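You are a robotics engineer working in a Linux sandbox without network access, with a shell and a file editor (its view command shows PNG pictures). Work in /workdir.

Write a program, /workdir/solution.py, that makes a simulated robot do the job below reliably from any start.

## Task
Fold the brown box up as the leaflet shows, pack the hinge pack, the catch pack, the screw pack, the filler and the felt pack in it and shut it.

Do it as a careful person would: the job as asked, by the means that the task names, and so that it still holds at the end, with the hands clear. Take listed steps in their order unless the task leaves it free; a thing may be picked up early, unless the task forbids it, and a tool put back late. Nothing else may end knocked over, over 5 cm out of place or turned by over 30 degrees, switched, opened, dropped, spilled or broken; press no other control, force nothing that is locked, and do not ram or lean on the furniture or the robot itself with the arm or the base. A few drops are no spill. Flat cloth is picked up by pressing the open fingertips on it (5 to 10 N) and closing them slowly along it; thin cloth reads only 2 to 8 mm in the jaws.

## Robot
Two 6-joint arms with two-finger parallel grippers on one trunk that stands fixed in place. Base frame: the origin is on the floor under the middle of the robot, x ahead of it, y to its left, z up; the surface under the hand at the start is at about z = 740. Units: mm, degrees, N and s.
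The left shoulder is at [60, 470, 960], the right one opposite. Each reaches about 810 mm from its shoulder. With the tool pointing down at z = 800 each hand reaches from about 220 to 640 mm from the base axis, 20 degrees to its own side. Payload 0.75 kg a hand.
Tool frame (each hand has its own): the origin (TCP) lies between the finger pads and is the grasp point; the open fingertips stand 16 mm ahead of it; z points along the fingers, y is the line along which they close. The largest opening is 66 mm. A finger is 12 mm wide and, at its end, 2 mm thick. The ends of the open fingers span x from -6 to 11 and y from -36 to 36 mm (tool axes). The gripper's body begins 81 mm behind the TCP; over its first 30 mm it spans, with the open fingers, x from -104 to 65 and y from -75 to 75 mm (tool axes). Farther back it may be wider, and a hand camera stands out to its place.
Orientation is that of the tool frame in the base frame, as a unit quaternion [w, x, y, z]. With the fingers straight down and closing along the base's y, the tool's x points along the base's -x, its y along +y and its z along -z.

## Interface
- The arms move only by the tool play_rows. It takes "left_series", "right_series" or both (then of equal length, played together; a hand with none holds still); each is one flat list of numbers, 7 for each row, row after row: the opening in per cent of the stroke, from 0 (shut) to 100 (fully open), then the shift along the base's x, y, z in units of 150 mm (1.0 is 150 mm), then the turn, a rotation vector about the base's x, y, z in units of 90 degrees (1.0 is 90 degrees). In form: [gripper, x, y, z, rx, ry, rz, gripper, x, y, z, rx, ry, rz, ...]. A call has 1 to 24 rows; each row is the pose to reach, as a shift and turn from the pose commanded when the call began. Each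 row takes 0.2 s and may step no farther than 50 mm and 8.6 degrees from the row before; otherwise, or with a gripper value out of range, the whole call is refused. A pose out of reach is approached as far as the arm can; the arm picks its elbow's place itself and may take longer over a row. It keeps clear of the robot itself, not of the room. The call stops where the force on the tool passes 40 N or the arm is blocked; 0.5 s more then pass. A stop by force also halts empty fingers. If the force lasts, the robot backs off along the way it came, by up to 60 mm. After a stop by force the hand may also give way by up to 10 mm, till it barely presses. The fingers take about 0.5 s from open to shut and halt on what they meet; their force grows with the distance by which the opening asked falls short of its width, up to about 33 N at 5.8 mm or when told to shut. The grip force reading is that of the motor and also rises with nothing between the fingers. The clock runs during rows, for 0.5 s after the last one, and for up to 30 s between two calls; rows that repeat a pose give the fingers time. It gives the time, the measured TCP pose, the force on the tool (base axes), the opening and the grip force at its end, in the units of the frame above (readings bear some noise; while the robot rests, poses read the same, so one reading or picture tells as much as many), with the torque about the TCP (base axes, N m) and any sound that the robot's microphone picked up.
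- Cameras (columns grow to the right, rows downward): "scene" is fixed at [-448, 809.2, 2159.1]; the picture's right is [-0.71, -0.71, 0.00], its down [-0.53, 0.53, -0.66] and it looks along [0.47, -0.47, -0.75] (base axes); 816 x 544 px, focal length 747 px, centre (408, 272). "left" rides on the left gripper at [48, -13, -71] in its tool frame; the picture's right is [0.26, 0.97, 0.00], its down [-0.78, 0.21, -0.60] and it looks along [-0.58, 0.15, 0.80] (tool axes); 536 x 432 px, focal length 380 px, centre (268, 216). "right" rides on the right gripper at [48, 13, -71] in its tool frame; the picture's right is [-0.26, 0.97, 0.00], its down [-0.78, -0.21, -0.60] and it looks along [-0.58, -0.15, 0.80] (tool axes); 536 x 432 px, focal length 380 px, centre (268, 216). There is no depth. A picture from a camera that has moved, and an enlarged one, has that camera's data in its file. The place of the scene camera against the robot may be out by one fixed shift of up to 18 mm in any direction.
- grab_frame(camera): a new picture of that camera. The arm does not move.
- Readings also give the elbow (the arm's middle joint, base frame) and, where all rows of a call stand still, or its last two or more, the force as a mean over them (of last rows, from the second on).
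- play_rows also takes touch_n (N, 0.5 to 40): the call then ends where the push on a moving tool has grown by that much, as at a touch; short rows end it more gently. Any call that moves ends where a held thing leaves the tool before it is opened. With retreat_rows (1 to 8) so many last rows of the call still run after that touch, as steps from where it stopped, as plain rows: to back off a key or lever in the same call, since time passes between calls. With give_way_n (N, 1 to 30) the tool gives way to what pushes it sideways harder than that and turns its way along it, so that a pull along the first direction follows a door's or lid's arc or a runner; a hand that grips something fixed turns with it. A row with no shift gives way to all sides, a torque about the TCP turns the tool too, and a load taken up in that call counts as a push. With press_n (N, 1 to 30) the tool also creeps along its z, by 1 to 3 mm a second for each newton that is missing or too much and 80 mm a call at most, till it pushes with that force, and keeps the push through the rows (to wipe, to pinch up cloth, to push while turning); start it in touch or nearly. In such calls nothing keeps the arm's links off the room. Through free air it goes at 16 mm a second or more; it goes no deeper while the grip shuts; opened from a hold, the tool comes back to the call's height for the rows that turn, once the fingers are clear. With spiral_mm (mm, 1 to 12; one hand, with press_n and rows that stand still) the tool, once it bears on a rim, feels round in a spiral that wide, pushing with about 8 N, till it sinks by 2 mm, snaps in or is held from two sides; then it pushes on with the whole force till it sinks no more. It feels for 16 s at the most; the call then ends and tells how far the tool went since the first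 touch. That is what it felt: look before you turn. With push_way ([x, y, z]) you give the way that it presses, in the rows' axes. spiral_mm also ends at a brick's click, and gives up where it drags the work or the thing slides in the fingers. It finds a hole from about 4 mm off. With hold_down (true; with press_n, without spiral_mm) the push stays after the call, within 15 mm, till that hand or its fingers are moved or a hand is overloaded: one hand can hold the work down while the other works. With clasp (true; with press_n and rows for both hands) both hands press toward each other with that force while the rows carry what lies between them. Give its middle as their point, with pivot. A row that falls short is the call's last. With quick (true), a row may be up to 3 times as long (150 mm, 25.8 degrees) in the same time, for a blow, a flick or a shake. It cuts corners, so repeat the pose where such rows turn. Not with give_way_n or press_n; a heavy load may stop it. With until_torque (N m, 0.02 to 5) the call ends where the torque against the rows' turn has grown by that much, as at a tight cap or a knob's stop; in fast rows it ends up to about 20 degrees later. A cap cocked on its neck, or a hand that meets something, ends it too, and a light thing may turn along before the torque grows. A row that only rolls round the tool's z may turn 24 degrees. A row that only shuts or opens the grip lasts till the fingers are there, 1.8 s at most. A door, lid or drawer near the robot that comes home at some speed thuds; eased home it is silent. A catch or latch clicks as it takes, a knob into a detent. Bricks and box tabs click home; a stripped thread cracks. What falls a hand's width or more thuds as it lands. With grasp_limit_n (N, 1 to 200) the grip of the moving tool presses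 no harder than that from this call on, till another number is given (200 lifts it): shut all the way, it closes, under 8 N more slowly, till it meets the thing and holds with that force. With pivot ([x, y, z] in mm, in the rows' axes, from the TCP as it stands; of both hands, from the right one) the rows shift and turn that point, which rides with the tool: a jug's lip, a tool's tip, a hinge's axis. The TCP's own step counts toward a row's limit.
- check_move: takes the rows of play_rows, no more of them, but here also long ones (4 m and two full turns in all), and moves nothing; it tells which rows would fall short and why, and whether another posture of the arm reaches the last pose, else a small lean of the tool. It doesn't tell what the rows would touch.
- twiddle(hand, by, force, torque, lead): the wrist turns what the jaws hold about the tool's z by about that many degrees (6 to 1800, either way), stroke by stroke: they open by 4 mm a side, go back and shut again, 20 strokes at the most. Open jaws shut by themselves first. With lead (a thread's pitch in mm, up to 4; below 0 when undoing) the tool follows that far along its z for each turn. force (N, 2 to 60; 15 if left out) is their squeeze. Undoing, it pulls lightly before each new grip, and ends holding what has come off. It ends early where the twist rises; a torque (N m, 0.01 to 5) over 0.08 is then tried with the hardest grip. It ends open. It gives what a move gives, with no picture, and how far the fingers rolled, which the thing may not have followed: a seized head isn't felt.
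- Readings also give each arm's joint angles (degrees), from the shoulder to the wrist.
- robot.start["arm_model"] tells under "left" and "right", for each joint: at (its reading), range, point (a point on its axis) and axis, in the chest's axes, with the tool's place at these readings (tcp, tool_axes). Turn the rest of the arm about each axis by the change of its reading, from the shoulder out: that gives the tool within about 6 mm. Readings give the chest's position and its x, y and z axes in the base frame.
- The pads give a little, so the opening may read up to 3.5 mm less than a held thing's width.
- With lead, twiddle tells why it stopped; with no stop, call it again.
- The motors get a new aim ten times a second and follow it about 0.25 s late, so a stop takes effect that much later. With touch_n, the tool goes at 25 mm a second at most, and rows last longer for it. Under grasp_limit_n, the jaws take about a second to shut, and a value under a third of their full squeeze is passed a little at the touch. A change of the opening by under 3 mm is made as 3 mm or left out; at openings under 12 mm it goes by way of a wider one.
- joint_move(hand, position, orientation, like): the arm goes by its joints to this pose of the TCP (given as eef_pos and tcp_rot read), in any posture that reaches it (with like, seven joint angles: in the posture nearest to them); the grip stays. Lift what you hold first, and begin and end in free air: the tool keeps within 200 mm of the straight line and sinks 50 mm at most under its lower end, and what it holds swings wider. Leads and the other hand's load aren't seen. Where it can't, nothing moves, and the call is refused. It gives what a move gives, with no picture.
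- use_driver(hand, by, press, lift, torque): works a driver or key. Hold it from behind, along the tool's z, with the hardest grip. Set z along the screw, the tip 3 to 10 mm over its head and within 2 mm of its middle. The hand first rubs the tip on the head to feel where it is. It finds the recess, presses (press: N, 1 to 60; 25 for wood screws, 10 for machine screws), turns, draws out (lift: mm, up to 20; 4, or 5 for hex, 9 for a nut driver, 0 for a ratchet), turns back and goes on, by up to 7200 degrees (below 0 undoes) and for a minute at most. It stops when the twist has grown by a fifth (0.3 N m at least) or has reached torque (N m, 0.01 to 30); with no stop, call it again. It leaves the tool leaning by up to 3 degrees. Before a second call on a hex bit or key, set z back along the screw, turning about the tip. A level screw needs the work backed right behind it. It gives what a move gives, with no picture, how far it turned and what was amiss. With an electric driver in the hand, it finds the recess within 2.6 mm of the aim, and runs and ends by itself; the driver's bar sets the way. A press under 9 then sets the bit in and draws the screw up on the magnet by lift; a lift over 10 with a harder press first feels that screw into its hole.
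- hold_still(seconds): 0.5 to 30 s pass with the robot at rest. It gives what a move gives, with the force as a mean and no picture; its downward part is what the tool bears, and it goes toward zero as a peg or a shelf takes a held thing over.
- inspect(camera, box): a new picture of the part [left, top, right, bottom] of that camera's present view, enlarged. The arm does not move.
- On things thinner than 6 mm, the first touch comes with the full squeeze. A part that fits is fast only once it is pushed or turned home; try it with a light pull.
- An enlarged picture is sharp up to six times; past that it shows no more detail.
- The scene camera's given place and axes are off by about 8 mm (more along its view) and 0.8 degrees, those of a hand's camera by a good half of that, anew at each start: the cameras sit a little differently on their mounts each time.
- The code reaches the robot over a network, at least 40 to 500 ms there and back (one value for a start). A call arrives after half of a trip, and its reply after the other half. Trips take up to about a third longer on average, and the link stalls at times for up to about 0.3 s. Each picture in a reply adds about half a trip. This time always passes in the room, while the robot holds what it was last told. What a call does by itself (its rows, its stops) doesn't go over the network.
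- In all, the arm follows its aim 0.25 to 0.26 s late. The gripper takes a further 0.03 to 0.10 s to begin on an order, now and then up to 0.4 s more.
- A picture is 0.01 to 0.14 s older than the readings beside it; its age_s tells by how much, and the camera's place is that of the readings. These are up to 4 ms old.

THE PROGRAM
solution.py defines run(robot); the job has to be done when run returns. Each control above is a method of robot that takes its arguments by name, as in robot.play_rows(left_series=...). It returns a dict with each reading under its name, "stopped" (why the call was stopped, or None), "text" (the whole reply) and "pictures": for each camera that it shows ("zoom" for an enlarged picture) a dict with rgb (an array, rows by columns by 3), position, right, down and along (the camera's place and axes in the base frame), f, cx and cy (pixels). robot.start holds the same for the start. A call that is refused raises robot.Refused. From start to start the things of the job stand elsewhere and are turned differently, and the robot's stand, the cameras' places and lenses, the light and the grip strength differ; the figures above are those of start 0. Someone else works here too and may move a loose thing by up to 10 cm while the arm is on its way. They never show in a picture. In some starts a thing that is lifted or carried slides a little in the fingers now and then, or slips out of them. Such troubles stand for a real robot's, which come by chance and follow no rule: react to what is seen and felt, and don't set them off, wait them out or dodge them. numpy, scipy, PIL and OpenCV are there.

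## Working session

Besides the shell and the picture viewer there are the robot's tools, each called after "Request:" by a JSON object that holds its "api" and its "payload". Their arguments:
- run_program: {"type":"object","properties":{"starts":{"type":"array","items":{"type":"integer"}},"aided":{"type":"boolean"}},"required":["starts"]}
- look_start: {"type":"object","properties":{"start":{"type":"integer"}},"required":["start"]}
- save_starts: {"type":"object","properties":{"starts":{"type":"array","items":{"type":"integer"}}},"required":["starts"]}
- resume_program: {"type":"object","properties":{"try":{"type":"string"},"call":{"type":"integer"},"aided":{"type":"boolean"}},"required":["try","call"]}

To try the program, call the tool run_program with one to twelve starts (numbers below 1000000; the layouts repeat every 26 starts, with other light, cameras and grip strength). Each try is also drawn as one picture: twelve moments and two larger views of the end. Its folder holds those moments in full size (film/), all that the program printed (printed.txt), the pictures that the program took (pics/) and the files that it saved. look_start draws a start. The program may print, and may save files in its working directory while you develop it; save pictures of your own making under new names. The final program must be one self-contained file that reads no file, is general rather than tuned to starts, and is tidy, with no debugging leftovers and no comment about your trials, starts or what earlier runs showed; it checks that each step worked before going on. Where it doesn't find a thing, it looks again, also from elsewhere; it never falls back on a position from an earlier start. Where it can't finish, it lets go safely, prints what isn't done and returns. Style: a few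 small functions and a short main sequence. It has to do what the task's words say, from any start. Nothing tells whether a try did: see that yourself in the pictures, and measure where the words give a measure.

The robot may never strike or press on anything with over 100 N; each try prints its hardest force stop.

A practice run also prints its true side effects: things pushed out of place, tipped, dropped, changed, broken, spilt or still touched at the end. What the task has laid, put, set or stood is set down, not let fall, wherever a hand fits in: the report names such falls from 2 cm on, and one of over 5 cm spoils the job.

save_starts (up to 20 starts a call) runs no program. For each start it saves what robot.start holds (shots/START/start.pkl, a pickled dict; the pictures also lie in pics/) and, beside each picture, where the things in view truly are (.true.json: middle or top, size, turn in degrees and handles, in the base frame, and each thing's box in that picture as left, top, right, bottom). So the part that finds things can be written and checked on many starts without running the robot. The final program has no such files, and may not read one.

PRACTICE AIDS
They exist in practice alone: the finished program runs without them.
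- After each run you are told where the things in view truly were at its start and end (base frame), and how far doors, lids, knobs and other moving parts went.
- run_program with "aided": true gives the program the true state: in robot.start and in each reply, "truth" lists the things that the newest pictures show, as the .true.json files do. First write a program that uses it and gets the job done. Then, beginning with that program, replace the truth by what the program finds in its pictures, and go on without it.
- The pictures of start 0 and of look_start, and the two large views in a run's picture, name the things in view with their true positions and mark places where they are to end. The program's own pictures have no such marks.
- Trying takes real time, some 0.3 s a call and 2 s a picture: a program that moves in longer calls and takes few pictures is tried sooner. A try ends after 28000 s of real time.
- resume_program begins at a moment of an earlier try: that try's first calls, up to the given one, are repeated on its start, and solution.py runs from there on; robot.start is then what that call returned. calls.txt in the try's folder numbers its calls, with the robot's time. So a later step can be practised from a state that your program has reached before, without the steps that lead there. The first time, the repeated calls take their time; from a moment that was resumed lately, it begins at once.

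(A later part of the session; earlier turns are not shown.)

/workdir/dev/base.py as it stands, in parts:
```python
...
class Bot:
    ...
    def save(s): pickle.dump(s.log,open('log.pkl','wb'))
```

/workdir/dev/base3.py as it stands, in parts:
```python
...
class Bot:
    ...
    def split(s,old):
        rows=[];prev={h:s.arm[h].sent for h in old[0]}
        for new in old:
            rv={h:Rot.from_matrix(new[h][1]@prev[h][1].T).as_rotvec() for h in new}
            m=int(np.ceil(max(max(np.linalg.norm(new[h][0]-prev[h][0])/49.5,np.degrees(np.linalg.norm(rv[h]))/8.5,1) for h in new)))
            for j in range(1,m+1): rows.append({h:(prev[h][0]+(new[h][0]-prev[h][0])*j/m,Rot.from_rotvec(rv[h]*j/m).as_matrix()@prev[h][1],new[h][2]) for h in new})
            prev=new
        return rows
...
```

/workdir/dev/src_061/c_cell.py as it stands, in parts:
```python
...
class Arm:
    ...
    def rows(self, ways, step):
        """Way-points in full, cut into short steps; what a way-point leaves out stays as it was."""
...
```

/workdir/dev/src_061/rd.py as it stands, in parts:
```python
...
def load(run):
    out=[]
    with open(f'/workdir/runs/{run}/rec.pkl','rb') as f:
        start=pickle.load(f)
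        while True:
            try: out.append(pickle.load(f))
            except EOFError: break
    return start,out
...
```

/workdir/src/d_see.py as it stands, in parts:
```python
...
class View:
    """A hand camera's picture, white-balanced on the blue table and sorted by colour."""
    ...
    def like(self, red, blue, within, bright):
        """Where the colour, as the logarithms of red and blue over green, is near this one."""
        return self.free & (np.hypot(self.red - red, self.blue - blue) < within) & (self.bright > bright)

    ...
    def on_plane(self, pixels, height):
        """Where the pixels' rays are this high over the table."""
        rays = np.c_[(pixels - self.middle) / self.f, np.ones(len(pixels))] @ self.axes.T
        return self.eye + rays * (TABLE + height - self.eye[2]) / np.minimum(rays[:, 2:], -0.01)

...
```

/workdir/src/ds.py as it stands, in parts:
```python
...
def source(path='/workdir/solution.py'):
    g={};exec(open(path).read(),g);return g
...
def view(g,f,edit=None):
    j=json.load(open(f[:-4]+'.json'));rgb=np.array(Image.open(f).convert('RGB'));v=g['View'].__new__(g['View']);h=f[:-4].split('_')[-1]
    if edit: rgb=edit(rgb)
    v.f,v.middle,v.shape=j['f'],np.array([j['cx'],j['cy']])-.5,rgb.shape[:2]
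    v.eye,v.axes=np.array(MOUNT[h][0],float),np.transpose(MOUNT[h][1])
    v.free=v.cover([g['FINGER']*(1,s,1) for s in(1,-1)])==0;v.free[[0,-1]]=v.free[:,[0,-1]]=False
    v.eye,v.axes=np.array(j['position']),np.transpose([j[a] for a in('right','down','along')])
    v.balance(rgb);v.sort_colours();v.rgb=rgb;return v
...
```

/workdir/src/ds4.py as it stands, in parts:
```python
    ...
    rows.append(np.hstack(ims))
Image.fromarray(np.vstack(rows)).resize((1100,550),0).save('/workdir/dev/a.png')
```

```bash
cd /workdir/src && cat > ds10.py <<'EOF'
"""camera extremes in saved starts: table and card found by geometry, against what View.balance makes of them"""
from ds import *
g=source();dist=g['blank_distance']();np.set_printoptions(suppress=True,precision=2,linewidth=200)
def one(f):
    d=f.split('/')[3];T=json.load(open(f'/workdir/shots/{d}/pics/000_scene.true.json'));T=T['things'] if isinstance(T,dict) and 'things' in T else T
    b=[t for t in T if t['name']=='brown box'][0];v=view(g,f);H,W=v.shape;px=np.stack(np.meshgrid(np.arange(W),np.arange(H)),-1).reshape(-1,2)
    P=v.on_plane(px,0);D=dist(np.clip((P-(*b['centre'][:2],740))@g['rz'](b['yaw']+180),-590,390)).reshape(H,W);P=P.reshape(H,W,3)
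    tab=v.free&(D>35)&(P[...,0]>330)&(P[...,0]<560)&(np.abs(P[...,1])<600);card=v.free&(D<-30)
    x=cv2.GaussianBlur(v.rgb.astype(np.float32),(0,0),.8)+4;r,bl,br=np.log(x[...,0]/x[...,1]),np.log(x[...,2]/x[...,1]),x.max(2)
    m=lambda a,k:np.median(a[k]) if k.sum()>300 else np.nan
    y=v.rgb.astype(np.float32).mean(2);grain=m(np.abs(y-cv2.GaussianBlur(y,(0,0),2)),card)
    e=g['grow'](v.card,3)&g['grow'](v.table,3);lv=np.log(v.rgb[...,0]+4.)-np.log(v.rgb[...,2]+4.);lv=cv2.GaussianBlur(lv,(0,0),.6);sharp=np.percentile(np.hypot(*np.gradient(lv))[e],90) if e.sum()>200 else np.nan
    return int(d),f[-9]=='r',m(bl-r,tab),m((bl+r)/2,tab),m(br,tab),m(br,card),m(v.red,card),m(v.blue,card),m(v.bright,card),grain,sharp,v.table[tab].mean() if tab.sum()>300 else np.nan,v.card[card].mean() if card.sum()>300 else np.nan,m(v.blue-v.red,tab)
if __name__=='__main__':
    F=sorted(glob.glob('/workdir/shots/1???/pics/000_left.png')+glob.glob('/workdir/shots/1???/pics/000_right.png'))
    with Pool(2) as p: A=np.array(p.map(one,F,4),float)
    np.save('/workdir/dev/ds10.npy',A)
    for k,n in enumerate('blueness tint tablebright cardbright cardred cardblue cardrel grain sharp tablefound cardfound balanced'.split(),2):
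        B=A[~np.isnan(A[:,k])];B=B[np.argsort(B[:,k])];s=lambda r:f'{int(r[0])}{"LR"[int(r[1])]}:{r[k]:.2f}'
        print(n,len(B),'median %.2f'%np.median(B[:,k]),'low',*map(s,B[:4]),'| high',*map(s,B[-4:]))
EOF
head -c 600 ../shots/1001/pics/000_scene.true.json; echo; time python3 ds10.py
```

```text
{"time_s": 0.0, "things": [{"name": "brown box", "centre": [448.0, 103.0, 741.0], "size": [203.0, 203.0, 3.0], "yaw": 159.0, "tilt": 0, "foot_top_z": [740.0, 743.0], "box": [337, 275, 472, 398]}, {"name": "hinge pack", "centre": [311.0, 301.0, 750.0], "size": [78.0, 46.0, 20.0], "yaw": 10.0, "tilt": 0, "foot_top_z": [740.0, 760.0], "box": [427, 426, 470, 457]}, {"name": "brown box inside", "top": [448.0, 102.0, 743.0], "size": [176.0, 166.0], "yaw": 159.0}, {"name": "catch pack", "centre": [408.0, -501.0, 750.0], "size": [70.0, 44.0, 20.0], "yaw": 56.0, "tilt": 0, "foot_top_z": [740.0, 760.0],
blueness 240 median 0.38 low 1075R:-0.05 1097R:0.20 1003L:0.21 1067R:0.23 | high 1012R:0.54 1102R:0.57 1028L:0.57 1018L:0.62
tint 240 median 0.00 low 1058R:-0.05 1018L:-0.04 1110L:-0.03 1028R:-0.03 | high 1012R:0.03 1012L:0.04 1014R:0.04 1003L:0.04
tablebright 240 median 149.44 low 1021L:104.36 1067L:107.31 1073L:108.26 1107R:109.56 | high 1087R:199.97 1049R:204.02 1118R:204.60 1102L:231.37
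cardbright 232 median 175.29 low 1047L:127.72 1099L:128.17 1048R:129.63 1073L:132.50 | high 1118R:233.32 1110R:242.60 1102L:245.03 1049R:251.86
cardred 232 median 0.15 low 1036L:0.13 1118R:0.14 1057R:0.14 1088L:0.14 | high 1021L:0.17 1099L:0.17 1008L:0.17 1073L:0.17
cardblue 232 median -0.27 low 1039L:-0.29 1014R:-0.29 1107R:-0.29 1047R:-0.29 | high 1120L:-0.24 1015R:-0.23 1087R:-0.23 1118R:-0.22
cardrel 232 median 177.71 low 1102R:133.97 1018L:135.22 1048R:146.91 1078R:150.04 | high 1024R:205.84 1004R:206.41 1079L:206.57 1003L:210.37
grain 232 median 1.40 low 1007L:0.80 1047R:0.84 1048R:0.85 1082R:0.88 | high 1035R:2.17 1008R:2.19 1104R:2.21 1110R:2.23
sharp 234 median 0.23 low 1036L:0.20 1111R:0.20 1049R:0.20 1007R:0.20 | high 1053L:0.26 1030L:0.26 1106L:0.27 1099L:0.27
tablefound 240 median 0.91 low 1075R:0.00 1036L:0.42 1097R:0.50 1084L:0.52 | high 1108L:1.00 1113L:1.00 1118L:1.00 1117L:1.00
cardfound 232 median 0.98 low 1118R:0.93 1057R:0.95 1010L:0.95 1114L:0.96 | high 1070R:0.99 1114R:0.99 1036R:0.99 1116R:0.99
balanced 240 median 0.42 low 1097R:0.22 1084L:0.31 1075R:0.31 1013R:0.35 | high 1056L:0.45 1101L:0.45 1031L:0.45 1108L:0.46
real	0m47.004s
user	1m23.329s
sys	0m5.746s
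```

```bash
cd /workdir/src && python3 - <<'EOF'
from ds import *
g=source();rows=[]
for n,h in((1075,'right'),(1097,'right'),(1102,'left'),(1018,'left'),(1049,'right'),(1021,'left')):
    v=view(g,f'/workdir/shots/{n}/pics/000_{h}.png');m=np.dstack([v.card,v.like(*g['WHITE'],60),v.table]).astype(np.uint8)*255
    im=cv2.resize(np.vstack([v.rgb,m]),(200,322),interpolation=cv2.INTER_AREA);cv2.putText(im,str(n),(4,16),0,.6,(255,255,0),2);rows.append(im)
Image.fromarray(np.hstack(rows)).save('/workdir/dev/a.png')
EOF
```

```text
(no output)
```

View /workdir/dev/a.png

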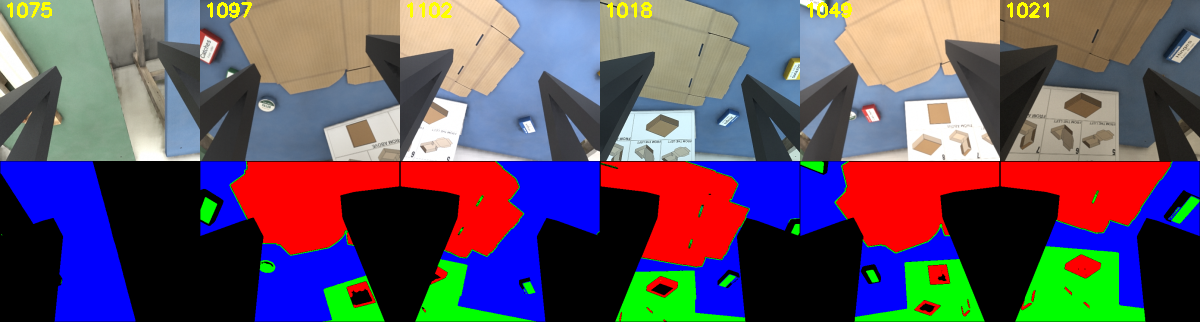

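Request:
{"api": "run_program", "payload": {"starts": [1003,1018,1021,1028,1036,1049,1067,1073,1097,1102,1110,1118], "aided": false}}

```text
start 1003: the program ran to its end; ended at 1516 s after 789 calls; force stops 0; side effects: none; picture: runs/071_start1003/film.png
truly, at the start (base frame, mm): brown box middle [371.0, -41.0, 741.0], turned -166.0 degrees; hinge pack middle [379.0, 341.0, 750.0], turned -149.0 degrees; brown box inside top [371.0, -43.0, 743.0], turned -166.0 degrees; catch pack middle [308.0, -512.0, 750.0], turned -85.0 degrees; screw pack middle [515.0, 399.0, 750.0], turned 127.0 degrees; filler middle [550.0, -522.0, 750.0], turned -14.0 degrees; felt pack middle [603.0, -418.0, 749.0], turned -95.0 degrees; brown box front wall middle [341.0, 83.0, 741.0], turned to -0.0 degrees (shut 90.0, open 0.0); brown box wall top middle [334.0, 112.0, 741.0], turned to -0.0 degrees (shut 90.0, open 0.0); brown box inner wall middle [327.0, 141.0, 741.0], turned to 0.0 degrees (shut 90.0, open 0.0); brown box left front ear middle [465.0, 113.0, 741.0], turned to -0.0 degrees (shut 90.0, open 0.0); brown box right side middle [247.0, -72.0, 741.0], turned to 0.0 degrees (shut 90.0, open 0.0); brown box left side middle [496.0, -11.0, 741.0], turned to 0.0 degrees (shut 90.0, open 0.0); brown box right lid wing middle [317.0, -317.0, 741.0], turned to 0.0 degrees (shut 90.0, open 0.0); brown box lid middle [430.0, -286.0, 741.0], turned to 0.0 degrees (shut 90.0, open 0.0); brown box back wall middle [401.0, -166.0, 741.0], turned to -0.0 degrees (shut 90.0, open 0.0)
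truly, at the end (base frame, mm): brown box wall top middle [388.0, 99.0, 795.0], turned to 89.8 degrees (shut 90.0, open 0.0); brown box front wall middle [388.0, 102.0, 768.0], turned to 89.5 degrees (shut 90.0, open 0.0); brown box inner wall middle [388.0, 96.0, 768.0], turned to 90.7 degrees (shut 90.0, open 0.0); brown box back wall middle [391.0, -102.0, 768.0], turned to 88.7 degrees (shut 90.0, open 0.0); brown box lid middle [390.0, -6.0, 791.0], turned to 93.2 degrees (shut 90.0, open 0.0); brown box left lid wing middle [483.0, -2.0, 770.0], turned to 98.7 degrees (shut 90.0, open 0.0); brown box left side middle [491.0, 2.0, 768.0], turned to 89.5 degrees (shut 90.0, open 0.0); brown box right lid wing middle [295.0, -4.0, 770.0], turned to 95.7 degrees (shut 90.0, open 0.0); brown box right side middle [288.0, -1.0, 768.0], turned to 89.5 degrees (shut 90.0, open 0.0)
truly, parts that move: brown box front wall turns from 90 (shut) to 0 (open) degrees: -0 at the start, -0 to 90.6 on the way, 89.5 at the end; brown box wall top turns from 90 (shut) to 0 (open) degrees: -0 at the start, -0.4 to 98.2 on the way, 89.8 at the end; brown box inner wall turns from 90 (shut) to 0 (open) degrees: 0 at the start, 0 to 110.8 on the way, 90.7 at the end; brown box left front ear turns from 90 (shut) to 0 (open) degrees: -0 at the start, -22.6 to 149.5 on the way, 89.6 at the end; brown box right side turns from 90 (shut) to 0 (open) degrees: 0 at the start, 0 to 148.9 on the way, 89.5 at the end; brown box left side turns from 90 (shut) to 0 (open) degrees: 0 at the start, 0 to 144.4 on the way, 89.5 at the end; brown box right lid wing turns from 90 (shut) to 0 (open) degrees: 0 at the start, 0 to 160.4 on the way, 95.7 at the end; brown box lid turns from 90 (shut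) to 0 (open) degrees: 0 at the start, -2.4 to 93.2 on the way, 93.2 at the end

start 1018: the program ran to its end; ended at 1448 s after 795 calls; force stops 0; side effects: none; picture: runs/071_start1018/film.png
truly, at the start (base frame, mm): brown box middle [494.0, 23.0, 741.0], turned 178.0 degrees; hinge pack middle [683.0, 285.0, 750.0], turned -14.0 degrees; brown box inside top [494.0, 21.0, 743.0], turned 178.0 degrees; catch pack middle [459.0, -490.0, 750.0], turned -93.0 degrees; screw pack middle [434.0, 388.0, 750.0], turned 15.0 degrees; filler middle [365.0, -443.0, 750.0], turned 84.0 degrees; felt pack middle [325.0, -356.0, 749.0], turned 35.0 degrees; brown box right lid wing middle [366.0, -227.0, 741.0], turned to 0.0 degrees (shut 90.0, open 0.0); brown box right side middle [366.0, 28.0, 741.0], turned to 0.0 degrees (shut 90.0, open 0.0); brown box right front ear middle [371.0, 155.0, 741.0], turned to -0.0 degrees (shut 90.0, open 0.0); brown box right back ear middle [361.0, -100.0, 741.0], turned to 0.0 degrees (shut 90.0, open 0.0); brown box lid middle [485.0, -228.0, 741.0], turned to 0.0 degrees (shut 90.0, open 0.0); brown box back wall middle [489.0, -105.0, 741.0], turned to -0.0 degrees (shut 90.0, open 0.0); brown box front wall middle [499.0, 151.0, 741.0], turned to -0.0 degrees (shut 90.0, open 0.0); brown box wall top middle [500.0, 181.0, 741.0], turned to -0.0 degrees (shut 90.0, open 0.0); brown box lid flap middle [480.0, -347.0, 741.0], turned to 0.0 degrees (shut 90.0, open 0.0)
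truly, at the end (base frame, mm): brown box middle [389.0, 5.0, 741.0], turned 180.0 degrees; brown box wall top middle [389.0, 103.0, 795.0], turned to 89.6 degrees (shut 90.0, open 0.0); brown box front wall middle [389.0, 107.0, 768.0], turned to 89.5 degrees (shut 90.0, open 0.0); brown box inner wall middle [389.0, 100.0, 768.0], turned to 90.9 degrees (shut 90.0, open 0.0); brown box back wall middle [388.0, -97.0, 768.0], turned to 89.7 degrees (shut 90.0, open 0.0); brown box lid middle [389.0, 0.0, 791.0], turned to 92.2 degrees (shut 90.0, open 0.0); brown box left side middle [490.0, 4.0, 768.0], turned to 89.5 degrees (shut 90.0, open 0.0); brown box right lid wing middle [294.0, 3.0, 770.0], turned to 96.2 degrees (shut 90.0, open 0.0); brown box right side middle [287.0, 5.0, 768.0], turned to 89.5 degrees (shut 90.0, open 0.0)
truly, parts that move: brown box right lid wing turns from 90 (shut) to 0 (open) degrees: 0 at the start, 0 to 161.5 on the way, 96.2 at the end; brown box right side turns from 90 (shut) to 0 (open) degrees: 0 at the start, 0 to 152.3 on the way, 89.5 at the end; brown box right front ear turns from 90 (shut) to 0 (open) degrees: -0 at the start, -50.2 to 143.7 on the way, 89.6 at the end; brown box right back ear turns from 90 (shut) to 0 (open) degrees: 0 at the start, -50.2 to 149 on the way, 89.6 at the end; brown box lid turns from 90 (shut) to 0 (open) degrees: 0 at the start, -2.5 to 92.2 on the way, 92.2 at the end; brown box back wall turns from 90 (shut) to 0 (open) degrees: -0 at the start, -0.3 to 90.5 on the way, 89.7 at the end; brown box front wall turns from 90 (shut) to 0 (open) degrees: -0 at the start, -0 to 90.5 on the way, 89.5 at the end; brown box wall top turns from 90 (shut) to 0 (open) degrees: -0 at the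 start, -0.3 to 98.1 on the way, 89.6 at the end
While trying to roll the front wall: the rolled wall is not between the fingers

start 1021: the program ran to its end; ended at 1458 s after 724 calls; force stops 0; side effects: none; picture: runs/071_start1021/film.png
truly, at the start (base frame, mm): brown box middle [386.0, 116.0, 741.0], turned 174.0 degrees; hinge pack middle [409.0, 420.0, 750.0], turned 177.0 degrees; brown box inside top [386.0, 114.0, 743.0], turned 174.0 degrees; catch pack middle [625.0, -321.0, 750.0], turned 171.0 degrees; screw pack middle [538.0, 436.0, 750.0], turned 33.0 degrees; filler middle [660.0, -407.0, 750.0], turned 132.0 degrees; felt pack middle [303.0, -437.0, 749.0], turned -122.0 degrees; brown box lid flap middle [350.0, -252.0, 741.0], turned to 0.0 degrees (shut 90.0, open 0.0); brown box lid middle [362.0, -134.0, 741.0], turned to 0.0 degrees (shut 90.0, open 0.0); brown box left lid wing middle [479.0, -149.0, 741.0], turned to 0.0 degrees (shut 90.0, open 0.0); brown box front wall middle [398.0, 243.0, 741.0], turned to -0.0 degrees (shut 90.0, open 0.0); brown box wall top middle [401.0, 273.0, 741.0], turned to -0.0 degrees (shut 90.0, open 0.0); brown box inner wall middle [404.0, 302.0, 741.0], turned to 0.0 degrees (shut 90.0, open 0.0); brown box right front ear middle [271.0, 255.0, 741.0], turned to -0.0 degrees (shut 90.0, open 0.0); brown box right side middle [258.0, 128.0, 741.0], turned to 0.0 degrees (shut 90.0, open 0.0); brown box left front ear middle [526.0, 230.0, 741.0], turned to -0.0 degrees (shut 90.0, open 0.0)
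truly, at the end (base frame, mm): brown box wall top middle [392.0, 96.0, 795.0], turned to 89.6 degrees (shut 90.0, open 0.0); brown box front wall middle [392.0, 99.0, 768.0], turned to 89.5 degrees (shut 90.0, open 0.0); brown box inner wall middle [392.0, 92.0, 768.0], turned to 90.9 degrees (shut 90.0, open 0.0); brown box back wall middle [391.0, -105.0, 768.0], turned to 87.8 degrees (shut 90.0, open 0.0); brown box lid middle [392.0, -10.0, 791.0], turned to 94.1 degrees (shut 90.0, open 0.0); leaflet middle [736.0, 142.0, 873.0], turned -80.0 degrees; brown box left side middle [493.0, -3.0, 768.0], turned to 89.6 degrees (shut 90.0, open 0.0); brown box right side middle [290.0, -2.0, 768.0], turned to 89.6 degrees (shut 90.0, open 0.0); brown box right lid wing middle [297.0, -6.0, 770.0], turned to 96.2 degrees (shut 90.0, open 0.0)
truly, parts that move: brown box lid flap turns from 90 (shut) to 0 (open) degrees: 0 at the start, -7.9 to 114.7 on the way, 84.2 at the end; brown box lid turns from 90 (shut) to 0 (open) degrees: 0 at the start, -2.3 to 94.2 on the way, 94.1 at the end; brown box left lid wing turns from 90 (shut) to 0 (open) degrees: 0 at the start, 0 to 165.6 on the way, 98.4 at the end; brown box front wall turns from 90 (shut) to 0 (open) degrees: -0 at the start, -0 to 90.6 on the way, 89.5 at the end; brown box wall top turns from 90 (shut) to 0 (open) degrees: -0 at the start, -0.3 to 98.2 on the way, 89.6 at the end; brown box inner wall turns from 90 (shut) to 0 (open) degrees: 0 at the start, -0.1 to 109 on the way, 90.9 at the end; brown box right front ear turns from 90 (shut) to 0 (open) degrees: -0 at the start, -48.9 to 143.1 on the way, 89.6 at the end; brown box right side turns from 90 (shut) to 0 (open) degrees: 0 at the start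, 0 to 152 on the way, 89.6 at the end

start 1028: the program ran to its end; ended at 1567 s after 806 calls; force stops 1, the hardest at 40 N; side effects: none; picture: runs/071_start1028/film.png
truly, at the start (base frame, mm): brown box middle [422.0, 117.0, 741.0], turned 158.0 degrees; hinge pack middle [359.0, 513.0, 750.0], turned -87.0 degrees; brown box inside top [422.0, 116.0, 743.0], turned 158.0 degrees; screw pack middle [617.0, 378.0, 750.0], turned 10.0 degrees; filler middle [639.0, -210.0, 750.0], turned -22.0 degrees; felt pack middle [714.0, -359.0, 749.0], turned -150.0 degrees; brown box right side middle [303.0, 164.0, 741.0], turned to 0.0 degrees (shut 90.0, open 0.0); brown box right front ear middle [350.0, 283.0, 741.0], turned to -0.0 degrees (shut 90.0, open 0.0); brown box front wall middle [469.0, 237.0, 741.0], turned to -0.0 degrees (shut 90.0, open 0.0); brown box wall top middle [480.0, 264.0, 741.0], turned to -0.0 degrees (shut 90.0, open 0.0); wide door rail middle [383.0, -903.0, 755.0], turned -90.0 degrees; brown box inner wall middle [491.0, 292.0, 741.0], turned to 0.0 degrees (shut 90.0, open 0.0); brown box right back ear middle [256.0, 46.0, 741.0], turned to 0.0 degrees (shut 90.0, open 0.0); brown box back wall middle [375.0, -2.0, 741.0], turned to -0.0 degrees (shut 90.0, open 0.0); brown box left side middle [541.0, 70.0, 741.0], turned to 0.0 degrees (shut 90.0, open 0.0); brown box left front ear middle [588.0, 189.0, 741.0], turned to -0.0 degrees (shut 90.0, open 0.0)
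truly, at the end (base frame, mm): brown box wall top middle [393.0, 100.0, 795.0], turned to 89.5 degrees (shut 90.0, open 0.0); brown box front wall middle [393.0, 103.0, 768.0], turned to 89.5 degrees (shut 90.0, open 0.0); brown box back wall middle [392.0, -101.0, 768.0], turned to 89.1 degrees (shut 90.0, open 0.0); brown box inner wall middle [393.0, 96.0, 768.0], turned to 91.0 degrees (shut 90.0, open 0.0); brown box lid middle [393.0, -5.0, 791.0], turned to 92.8 degrees (shut 90.0, open 0.0); brown box left lid wing middle [487.0, -2.0, 770.0], turned to 97.5 degrees (shut 90.0, open 0.0); brown box right lid wing middle [298.0, -1.0, 770.0], turned to 96.6 degrees (shut 90.0, open 0.0); brown box left side middle [494.0, 1.0, 768.0], turned to 89.5 degrees (shut 90.0, open 0.0); brown box right side middle [291.0, 2.0, 768.0], turned to 89.9 degrees (shut 90.0, open 0.0)
truly, parts that move: brown box right side turns from 90 (shut) to 0 (open) degrees: 0 at the start, 0 to 150.7 on the way, 89.9 at the end; brown box right front ear turns from 90 (shut) to 0 (open) degrees: -0 at the start, -44.1 to 142.1 on the way, 89.6 at the end; brown box front wall turns from 90 (shut) to 0 (open) degrees: -0 at the start, -0 to 90.8 on the way, 89.5 at the end; brown box wall top turns from 90 (shut) to 0 (open) degrees: -0 at the start, -0.3 to 98.2 on the way, 89.5 at the end; brown box inner wall turns from 90 (shut) to 0 (open) degrees: 0 at the start, 0 to 111.2 on the way, 91 at the end; brown box right back ear turns from 90 (shut) to 0 (open) degrees: 0 at the start, -44 to 148.4 on the way, 89.6 at the end; brown box back wall turns from 90 (shut) to 0 (open) degrees: -0 at the start, -0.9 to 90.5 on the way, 89.1 at the end; brown box left side turns from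 90 (shut) to 0 (open) degrees: 0 at the start, 0 to 143.2 on the way, 89.5 at the end
While trying to move the box: stopped in row 4 (right hand): the force on the tool passed its limit at 40 N (the readings are from after the stop); the commanded pose is now the measured one
While trying to pack the catch pack: the catch pack is not between the fingers

start 1036: the program ran to its end; ended at 1460 s after 724 calls; force stops 0; side effects: none; picture: runs/071_start1036/film.png
truly, at the start (base frame, mm): brown box middle [438.0, 0.0, 741.0], turned -171.0 degrees; hinge pack middle [353.0, 254.0, 750.0], turned 178.0 degrees; brown box inside top [438.0, -2.0, 743.0], turned -171.0 degrees; catch pack middle [381.0, -519.0, 750.0], turned 106.0 degrees; screw pack middle [401.0, 395.0, 750.0], turned -17.0 degrees; filler middle [486.0, -527.0, 750.0], turned -32.0 degrees; felt pack middle [690.0, -467.0, 749.0], turned 60.0 degrees; brown box right side middle [311.0, -20.0, 741.0], turned to 0.0 degrees (shut 90.0, open 0.0); brown box right front ear middle [292.0, 106.0, 741.0], turned to -0.0 degrees (shut 90.0, open 0.0); brown box front wall middle [418.0, 127.0, 741.0], turned to -0.0 degrees (shut 90.0, open 0.0); brown box right lid wing middle [360.0, -270.0, 741.0], turned to 0.0 degrees (shut 90.0, open 0.0); brown box wall top middle [413.0, 156.0, 741.0], turned to -0.0 degrees (shut 90.0, open 0.0); brown box inner wall middle [409.0, 185.0, 741.0], turned to 0.0 degrees (shut 90.0, open 0.0); brown box lid middle [477.0, -248.0, 741.0], turned to 0.0 degrees (shut 90.0, open 0.0); brown box back wall middle [458.0, -127.0, 741.0], turned to -0.0 degrees (shut 90.0, open 0.0); brown box left side middle [564.0, 20.0, 741.0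], turned to 0.0 degrees (shut 90.0, open 0.0)
truly, at the end (base frame, mm): brown box middle [399.0, -1.0, 741.0], turned 179.0 degrees; brown box wall top middle [400.0, 98.0, 795.0], turned to 89.9 degrees (shut 90.0, open 0.0); brown box back wall middle [398.0, -103.0, 768.0], turned to 87.8 degrees (shut 90.0, open 0.0); brown box front wall middle [400.0, 101.0, 768.0], turned to 89.5 degrees (shut 90.0, open 0.0); brown box inner wall middle [400.0, 94.0, 768.0], turned to 90.6 degrees (shut 90.0, open 0.0); brown box lid middle [399.0, -8.0, 791.0], turned to 94.0 degrees (shut 90.0, open 0.0); brown box left lid wing middle [493.0, -6.0, 771.0], turned to 100.1 degrees (shut 90.0, open 0.0); brown box right lid wing middle [305.0, -4.0, 770.0], turned to 96.0 degrees (shut 90.0, open 0.0); brown box left side middle [501.0, -2.0, 768.0], turned to 89.6 degrees (shut 90.0, open 0.0); brown box right side middle [298.0, 0.0, 768.0], turned to 89.6 degrees (shut 90.0, open 0.0)
truly, parts that move: brown box right side turns from 90 (shut) to 0 (open) degrees: 0 at the start, 0 to 150 on the way, 89.6 at the end; brown box right front ear turns from 90 (shut) to 0 (open) degrees: -0 at the start, -41.5 to 140.4 on the way, 89.6 at the end; brown box front wall turns from 90 (shut) to 0 (open) degrees: -0 at the start, -0 to 90.6 on the way, 89.5 at the end; brown box right lid wing turns from 90 (shut) to 0 (open) degrees: 0 at the start, 0 to 161.9 on the way, 96 at the end; brown box wall top turns from 90 (shut) to 0 (open) degrees: -0 at the start, -0.3 to 98.2 on the way, 89.9 at the end; brown box inner wall turns from 90 (shut) to 0 (open) degrees: 0 at the start, 0 to 109.4 on the way, 90.6 at the end; brown box lid turns from 90 (shut) to 0 (open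) degrees: 0 at the start, -2.5 to 94 on the way, 94 at the end; brown box back wall turns from 90 (shut) to 0 (open) degrees: -0 at the start, -0.6 to 90.5 on the way, 87.8 at the end

start 1049: the program ran to its end; ended at 1729 s after 958 calls; force stops 0; side effects: none; picture: runs/071_start1049/film.png
truly, at the start (base frame, mm): brown box middle [398.0, 173.0, 741.0], turned -171.0 degrees; hinge pack middle [340.0, 488.0, 750.0], turned -141.0 degrees; brown box inside top [398.0, 171.0, 743.0], turned -171.0 degrees; catch pack middle [657.0, -233.0, 750.0], turned 179.0 degrees; screw pack middle [578.0, 438.0, 750.0], turned -103.0 degrees; filler middle [637.0, -309.0, 750.0], turned -81.0 degrees; felt pack middle [285.0, -221.0, 749.0], turned 53.0 degrees; brown box right lid wing middle [323.0, -98.0, 741.0], turned to 0.0 degrees (shut 90.0, open 0.0); brown box right back ear middle [293.0, 26.0, 741.0], turned to 0.0 degrees (shut 90.0, open 0.0); brown box lid middle [439.0, -75.0, 741.0], turned to 0.0 degrees (shut 90.0, open 0.0); brown box back wall middle [419.0, 46.0, 741.0], turned to -0.0 degrees (shut 90.0, open 0.0); brown box front wall middle [377.0, 300.0, 741.0], turned to -0.0 degrees (shut 90.0, open 0.0); brown box right side middle [272.0, 152.0, 741.0], turned to 0.0 degrees (shut 90.0, open 0.0); brown box wall top middle [372.0, 329.0, 741.0], turned to -0.0 degrees (shut 90.0, open 0.0); brown box right front ear middle [251.0, 278.0, 741.0], turned to -0.0 degrees (shut 90.0, open 0.0); brown box lid flap middle [458.0, -192.0, 741.0], turned to 0.0 degrees (shut 90.0, open 0.0)
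truly, at the end (base frame, mm): brown box wall top middle [392.0, 98.0, 795.0], turned to 89.7 degrees (shut 90.0, open 0.0); brown box front wall middle [392.0, 101.0, 768.0], turned to 89.5 degrees (shut 90.0, open 0.0); brown box back wall middle [393.0, -103.0, 768.0], turned to 87.6 degrees (shut 90.0, open 0.0); brown box lid flap middle [392.0, 90.0, 774.0], turned to 86.7 degrees (shut 90.0, open 0.0); brown box inner wall middle [392.0, 94.0, 768.0], turned to 90.5 degrees (shut 90.0, open 0.0); brown box lid middle [392.0, -8.0, 795.0], turned to 91.9 degrees (shut 90.0, open 0.0); brown box left lid wing middle [487.0, -4.0, 774.0], turned to 97.3 degrees (shut 90.0, open 0.0); brown box right lid wing middle [297.0, -5.0, 774.0], turned to 95.4 degrees (shut 90.0, open 0.0); brown box left side middle [494.0, 0.0, 768.0], turned to 89.4 degrees (shut 90.0, open 0.0); brown box right side middle [291.0, -1.0, 768.0], turned to 89.4 degrees (shut 90.0, open 0.0)
truly, parts that move: brown box right lid wing turns from 90 (shut) to 0 (open) degrees: 0 at the start, 0 to 160.6 on the way, 95.4 at the end; brown box right back ear turns from 90 (shut) to 0 (open) degrees: 0 at the start, -28.6 to 141.5 on the way, 89.5 at the end; brown box lid turns from 90 (shut) to 0 (open) degrees: 0 at the start, -2.4 to 92 on the way, 91.9 at the end; brown box back wall turns from 90 (shut) to 0 (open) degrees: -0 at the start, -0.5 to 90.5 on the way, 87.6 at the end; brown box front wall turns from 90 (shut) to 0 (open) degrees: -0 at the start, -0.1 to 90.8 on the way, 89.5 at the end; brown box right side turns from 90 (shut) to 0 (open) degrees: 0 at the start, 0 to 147.1 on the way, 89.4 at the end; brown box wall top turns from 90 (shut) to 0 (open) degrees: -0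 at the start, -0.3 to 95.3 on the way, 89.7 at the end; brown box right front ear turns from 90 (shut) to 0 (open) degrees: -0 at the start, -28.7 to 136.8 on the way, 89.6 at the end
While trying to pack the hinge pack: the hinge pack is not between the fingers

start 1067: the program ran to its end; ended at 1446 s after 761 calls; force stops 0; side effects: none; picture: runs/071_start1067/film.png
truly, at the start (base frame, mm): brown box middle [407.0, 13.0, 741.0], turned 170.0 degrees; hinge pack middle [354.0, 287.0, 750.0], turned 129.0 degrees; brown box inside top [407.0, 12.0, 743.0], turned 170.0 degrees; catch pack middle [364.0, -473.0, 750.0], turned -135.0 degrees; screw pack middle [477.0, 304.0, 750.0], turned -156.0 degrees; filler middle [455.0, -459.0, 750.0], turned 169.0 degrees; felt pack middle [325.0, -393.0, 749.0], turned 177.0 degrees; brown box right side middle [281.0, 37.0, 741.0], turned to 0.0 degrees (shut 90.0, open 0.0); brown box front wall middle [430.0, 139.0, 741.0], turned to -0.0 degrees (shut 90.0, open 0.0); brown box right front ear middle [304.0, 162.0, 741.0], turned to -0.0 degrees (shut 90.0, open 0.0); brown box wall top middle [436.0, 169.0, 741.0], turned to -0.0 degrees (shut 90.0, open 0.0); brown box back wall middle [384.0, -113.0, 741.0], turned to -0.0 degrees (shut 90.0, open 0.0); brown box right back ear middle [258.0, -89.0, 741.0], turned to 0.0 degrees (shut 90.0, open 0.0); brown box inner wall middle [441.0, 198.0, 741.0], turned to -0.0 degrees (shut 90.0, open 0.0); brown box lid middle [361.0, -234.0, 741.0], turned to 0.0 degrees (shut 90.0, open 0.0); brown box left side middle [533.0, -10.0, 741.0], turned to 0.0 degrees (shut 90.0, open 0.0)
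truly, at the end (base frame, mm): brown box wall top middle [392.0, 98.0, 795.0], turned to 89.7 degrees (shut 90.0, open 0.0); brown box front wall middle [392.0, 101.0, 768.0], turned to 89.5 degrees (shut 90.0, open 0.0); brown box inner wall middle [392.0, 94.0, 768.0], turned to 90.8 degrees (shut 90.0, open 0.0); brown box back wall middle [393.0, -103.0, 768.0], turned to 89.6 degrees (shut 90.0, open 0.0); brown box lid middle [392.0, -6.0, 791.0], turned to 92.3 degrees (shut 90.0, open 0.0); brown box left lid wing middle [486.0, -3.0, 771.0], turned to 100.1 degrees (shut 90.0, open 0.0); brown box left side middle [494.0, 0.0, 768.0], turned to 89.5 degrees (shut 90.0, open 0.0); brown box right lid wing middle [297.0, -4.0, 770.0], turned to 95.9 degrees (shut 90.0, open 0.0); brown box right side middle [291.0, -1.0, 768.0], turned to 89.5 degrees (shut 90.0, open 0.0)
truly, parts that move: brown box right side turns from 90 (shut) to 0 (open) degrees: 0 at the start, 0 to 152.1 on the way, 89.5 at the end; brown box front wall turns from 90 (shut) to 0 (open) degrees: -0 at the start, -0 to 90.6 on the way, 89.5 at the end; brown box right front ear turns from 90 (shut) to 0 (open) degrees: -0 at the start, -49.2 to 149.1 on the way, 89.6 at the end; brown box wall top turns from 90 (shut) to 0 (open) degrees: -0 at the start, -0.2 to 98.2 on the way, 89.7 at the end; brown box back wall turns from 90 (shut) to 0 (open) degrees: -0 at the start, -0.6 to 90.5 on the way, 89.6 at the end; brown box right back ear turns from 90 (shut) to 0 (open) degrees: 0 at the start, -49.1 to 150.6 on the way, 89.6 at the end; brown box inner wall turns from 90 (shut) to 0 (open) degrees: -0 at the start, -0 to 111.7 on the way, 90.8 at the end; brown box lid turns from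 90 (shut) to 0 (open) degrees: 0 at the start, -2.4 to 92.3 on the way, 92.3 at the end
While trying to move the screw pack aside: the screw pack is not between the fingers

start 1073: the program ran to its end; ended at 1667 s after 783 calls; force stops 0; side effects: none; picture: runs/071_start1073/film.png
truly, at the start (base frame, mm): brown box middle [386.0, 116.0, 741.0], turned 174.0 degrees; hinge pack middle [409.0, 420.0, 750.0], turned 177.0 degrees; brown box inside top [386.0, 114.0, 743.0], turned 174.0 degrees; catch pack middle [625.0, -321.0, 750.0], turned 171.0 degrees; screw pack middle [538.0, 436.0, 750.0], turned 33.0 degrees; filler middle [660.0, -407.0, 750.0], turned 132.0 degrees; felt pack middle [303.0, -437.0, 749.0], turned -122.0 degrees; brown box right side middle [258.0, 128.0, 741.0], turned to 0.0 degrees (shut 90.0, open 0.0); brown box front wall middle [398.0, 243.0, 741.0], turned to -0.0 degrees (shut 90.0, open 0.0); brown box back wall middle [373.0, -12.0, 741.0], turned to -0.0 degrees (shut 90.0, open 0.0); brown box right front ear middle [271.0, 255.0, 741.0], turned to -0.0 degrees (shut 90.0, open 0.0); brown box right back ear middle [246.0, 1.0, 741.0], turned to 0.0 degrees (shut 90.0, open 0.0); brown box wall top middle [401.0, 273.0, 741.0], turned to -0.0 degrees (shut 90.0, open 0.0); brown box right lid wing middle [244.0, -127.0, 741.0], turned to 0.0 degrees (shut 90.0, open 0.0); brown box left side middle [514.0, 103.0, 741.0], turned to 0.0 degrees (shut 90.0, open 0.0); brown box lid middle [362.0, -134.0, 741.0], turned to 0.0 degrees (shut 90.0, open 0.0)
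truly, at the end (base frame, mm): brown box wall top middle [390.0, 93.0, 795.0], turned to 89.6 degrees (shut 90.0, open 0.0); brown box front wall middle [389.0, 97.0, 768.0], turned to 89.5 degrees (shut 90.0, open 0.0); brown box inner wall middle [390.0, 90.0, 768.0], turned to 90.8 degrees (shut 90.0, open 0.0); brown box back wall middle [393.0, -107.0, 768.0], turned to 89.2 degrees (shut 90.0, open 0.0); brown box lid middle [391.0, -11.0, 791.0], turned to 92.7 degrees (shut 90.0, open 0.0); leaflet middle [736.0, 142.0, 873.0], turned -80.0 degrees; brown box left side middle [493.0, -3.0, 768.0], turned to 89.5 degrees (shut 90.0, open 0.0); brown box right lid wing middle [297.0, -10.0, 770.0], turned to 96.4 degrees (shut 90.0, open 0.0); brown box right side middle [290.0, -7.0, 768.0], turned to 89.5 degrees (shut 90.0, open 0.0)
truly, parts that move: brown box right side turns from 90 (shut) to 0 (open) degrees: 0 at the start, 0 to 145.9 on the way, 89.5 at the end; brown box front wall turns from 90 (shut) to 0 (open) degrees: -0 at the start, -0 to 90.5 on the way, 89.5 at the end; brown box back wall turns from 90 (shut) to 0 (open) degrees: -0 at the start, -0.5 to 90.5 on the way, 89.2 at the end; brown box right front ear turns from 90 (shut) to 0 (open) degrees: -0 at the start, -26.9 to 147.8 on the way, 89.6 at the end; brown box right back ear turns from 90 (shut) to 0 (open) degrees: 0 at the start, -26.8 to 146.7 on the way, 89.6 at the end; brown box wall top turns from 90 (shut) to 0 (open) degrees: -0 at the start, -0.2 to 98.2 on the way, 89.6 at the end; brown box right lid wing turns from 90 (shut) to 0 (open) degrees: 0 at the start, 0 to 161.5 on the way, 96.4 at the end; brown box left side turns from 90 (shut) to 0 (open) degrees: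 0 at the start, 0 to 145.8 on the way, 89.5 at the end

start 1097: the program ran to its end; ended at 1465 s after 740 calls; force stops 1, the hardest at 40 N; side effects: none; picture: runs/071_start1097/film.png
truly, at the start (base frame, mm): brown box middle [412.0, 92.0, 741.0], turned 176.0 degrees; hinge pack middle [317.0, 453.0, 750.0], turned -11.0 degrees; brown box inside top [412.0, 90.0, 743.0], turned 176.0 degrees; catch pack middle [334.0, -372.0, 750.0], turned 124.0 degrees; screw pack middle [498.0, 400.0, 750.0], turned 179.0 degrees; filler middle [540.0, -317.0, 750.0], turned 50.0 degrees; felt pack middle [433.0, -365.0, 749.0], turned -45.0 degrees; brown box right lid wing middle [278.0, -155.0, 741.0], turned to 0.0 degrees (shut 90.0, open 0.0); brown box lid middle [396.0, -159.0, 741.0], turned to 0.0 degrees (shut 90.0, open 0.0); brown box right back ear middle [276.0, -28.0, 741.0], turned to 0.0 degrees (shut 90.0, open 0.0); brown box back wall middle [404.0, -36.0, 741.0], turned to -0.0 degrees (shut 90.0, open 0.0); brown box lid flap middle [389.0, -277.0, 741.0], turned to 0.0 degrees (shut 90.0, open 0.0); brown box right side middle [284.0, 100.0, 741.0], turned to 0.0 degrees (shut 90.0, open 0.0); brown box left lid wing middle [514.0, -170.0, 741.0], turned to 0.0 degrees (shut 90.0, open 0.0); brown box right front ear middle [292.0, 227.0, 741.0], turned to -0.0 degrees (shut 90.0, open 0.0); brown box front wall middle [420.0, 220.0, 741.0], turned to -0.0 degrees (shut 90.0, open 0.0)
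truly, at the end (base frame, mm): brown box wall top middle [396.0, 99.0, 795.0], turned to 89.9 degrees (shut 90.0, open 0.0); brown box front wall middle [396.0, 102.0, 768.0], turned to 89.5 degrees (shut 90.0, open 0.0); brown box back wall middle [400.0, -102.0, 768.0], turned to 87.8 degrees (shut 90.0, open 0.0); brown box inner wall middle [397.0, 95.0, 768.0], turned to 90.6 degrees (shut 90.0, open 0.0); brown box lid middle [398.0, -7.0, 791.0], turned to 94.1 degrees (shut 90.0, open 0.0); brown box left side middle [500.0, 2.0, 768.0], turned to 89.6 degrees (shut 90.0, open 0.0); brown box left lid wing middle [492.0, -2.0, 770.0], turned to 98.6 degrees (shut 90.0, open 0.0); brown box right lid wing middle [303.0, -5.0, 770.0], turned to 94.3 degrees (shut 90.0, open 0.0); brown box right side middle [296.0, -1.0, 768.0], turned to 89.6 degrees (shut 90.0, open 0.0)
truly, parts that move: brown box right lid wing turns from 90 (shut) to 0 (open) degrees: 0 at the start, 0 to 158.8 on the way, 94.3 at the end; brown box lid turns from 90 (shut) to 0 (open) degrees: 0 at the start, -2.4 to 94.1 on the way, 94.1 at the end; brown box right back ear turns from 90 (shut) to 0 (open) degrees: 0 at the start, -31.9 to 149.4 on the way, 89.7 at the end; brown box back wall turns from 90 (shut) to 0 (open) degrees: -0 at the start, -0.6 to 90.5 on the way, 87.8 at the end; brown box lid flap turns from 90 (shut) to 0 (open) degrees: 0 at the start, -9.5 to 115.6 on the way, 84.2 at the end; brown box right side turns from 90 (shut) to 0 (open) degrees: 0 at the start, 0 to 147.8 on the way, 89.6 at the end; brown box left lid wing turns from 90 (shut) to 0 (open) degrees: 0 at the start, 0 to 166.2 on the way, 98.6 at the end; brown box right front ear turns from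 90 (shut) to 0 (open) degrees: -0 at the start, -31.9 to 144.1 on the way, 89.6 at the end
While trying to fold the flap: stopped in row 9 (right hand): the force on the tool passed its limit at 40 N (the readings are from after the stop); the commanded pose is now the measured one

start 1102: the program ran to its end; ended at 1579 s after 750 calls; force stops 0; side effects: none; picture: runs/071_start1102/film.png
truly, at the start (base frame, mm): brown box middle [443.0, -12.0, 741.0], turned 165.0 degrees; hinge pack middle [680.0, 359.0, 750.0], turned -136.0 degrees; brown box inside top [443.0, -13.0, 743.0], turned 165.0 degrees; catch pack middle [614.0, -418.0, 750.0], turned -11.0 degrees; screw pack middle [382.0, 484.0, 750.0], turned -102.0 degrees; filler middle [470.0, -471.0, 750.0], turned 3.0 degrees; felt pack middle [320.0, -451.0, 749.0], turned 56.0 degrees; brown box right front ear middle [354.0, 145.0, 741.0], turned to -0.0 degrees (shut 90.0, open 0.0); brown box lid middle [376.0, -254.0, 741.0], turned to 0.0 degrees (shut 90.0, open 0.0); brown box left lid wing middle [489.0, -289.0, 741.0], turned to 0.0 degrees (shut 90.0, open 0.0); brown box right side middle [320.0, 23.0, 741.0], turned to 0.0 degrees (shut 90.0, open 0.0); brown box lid flap middle [345.0, -368.0, 741.0], turned to 0.0 degrees (shut 90.0, open 0.0); brown box front wall middle [477.0, 112.0, 741.0], turned to -0.0 degrees (shut 90.0, open 0.0); brown box back wall middle [409.0, -135.0, 741.0], turned to -0.0 degrees (shut 90.0, open 0.0); brown box wall top middle [485.0, 141.0, 741.0], turned to -0.0 degrees (shut 90.0, open 0.0); brown box inner wall middle [493.0, 169.0, 741.0], turned to 0.0 degrees (shut 90.0, open 0.0)
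truly, at the end (base frame, mm): brown box wall top middle [396.0, 103.0, 795.0], turned to 88.8 degrees (shut 90.0, open 0.0); brown box front wall middle [396.0, 106.0, 768.0], turned to 89.5 degrees (shut 90.0, open 0.0); brown box inner wall middle [396.0, 100.0, 769.0], turned to 91.6 degrees (shut 90.0, open 0.0); brown box back wall middle [396.0, -98.0, 768.0], turned to 87.8 degrees (shut 90.0, open 0.0); brown box lid middle [396.0, -3.0, 791.0], turned to 94.1 degrees (shut 90.0, open 0.0); brown box left lid wing middle [489.0, 1.0, 770.0], turned to 100.1 degrees (shut 90.0, open 0.0); brown box left side middle [498.0, 5.0, 768.0], turned to 89.6 degrees (shut 90.0, open 0.0); brown box right lid wing middle [301.0, 0.0, 770.0], turned to 96.3 degrees (shut 90.0, open 0.0); brown box right side middle [294.0, 4.0, 768.0], turned to 89.6 degrees (shut 90.0, open 0.0)
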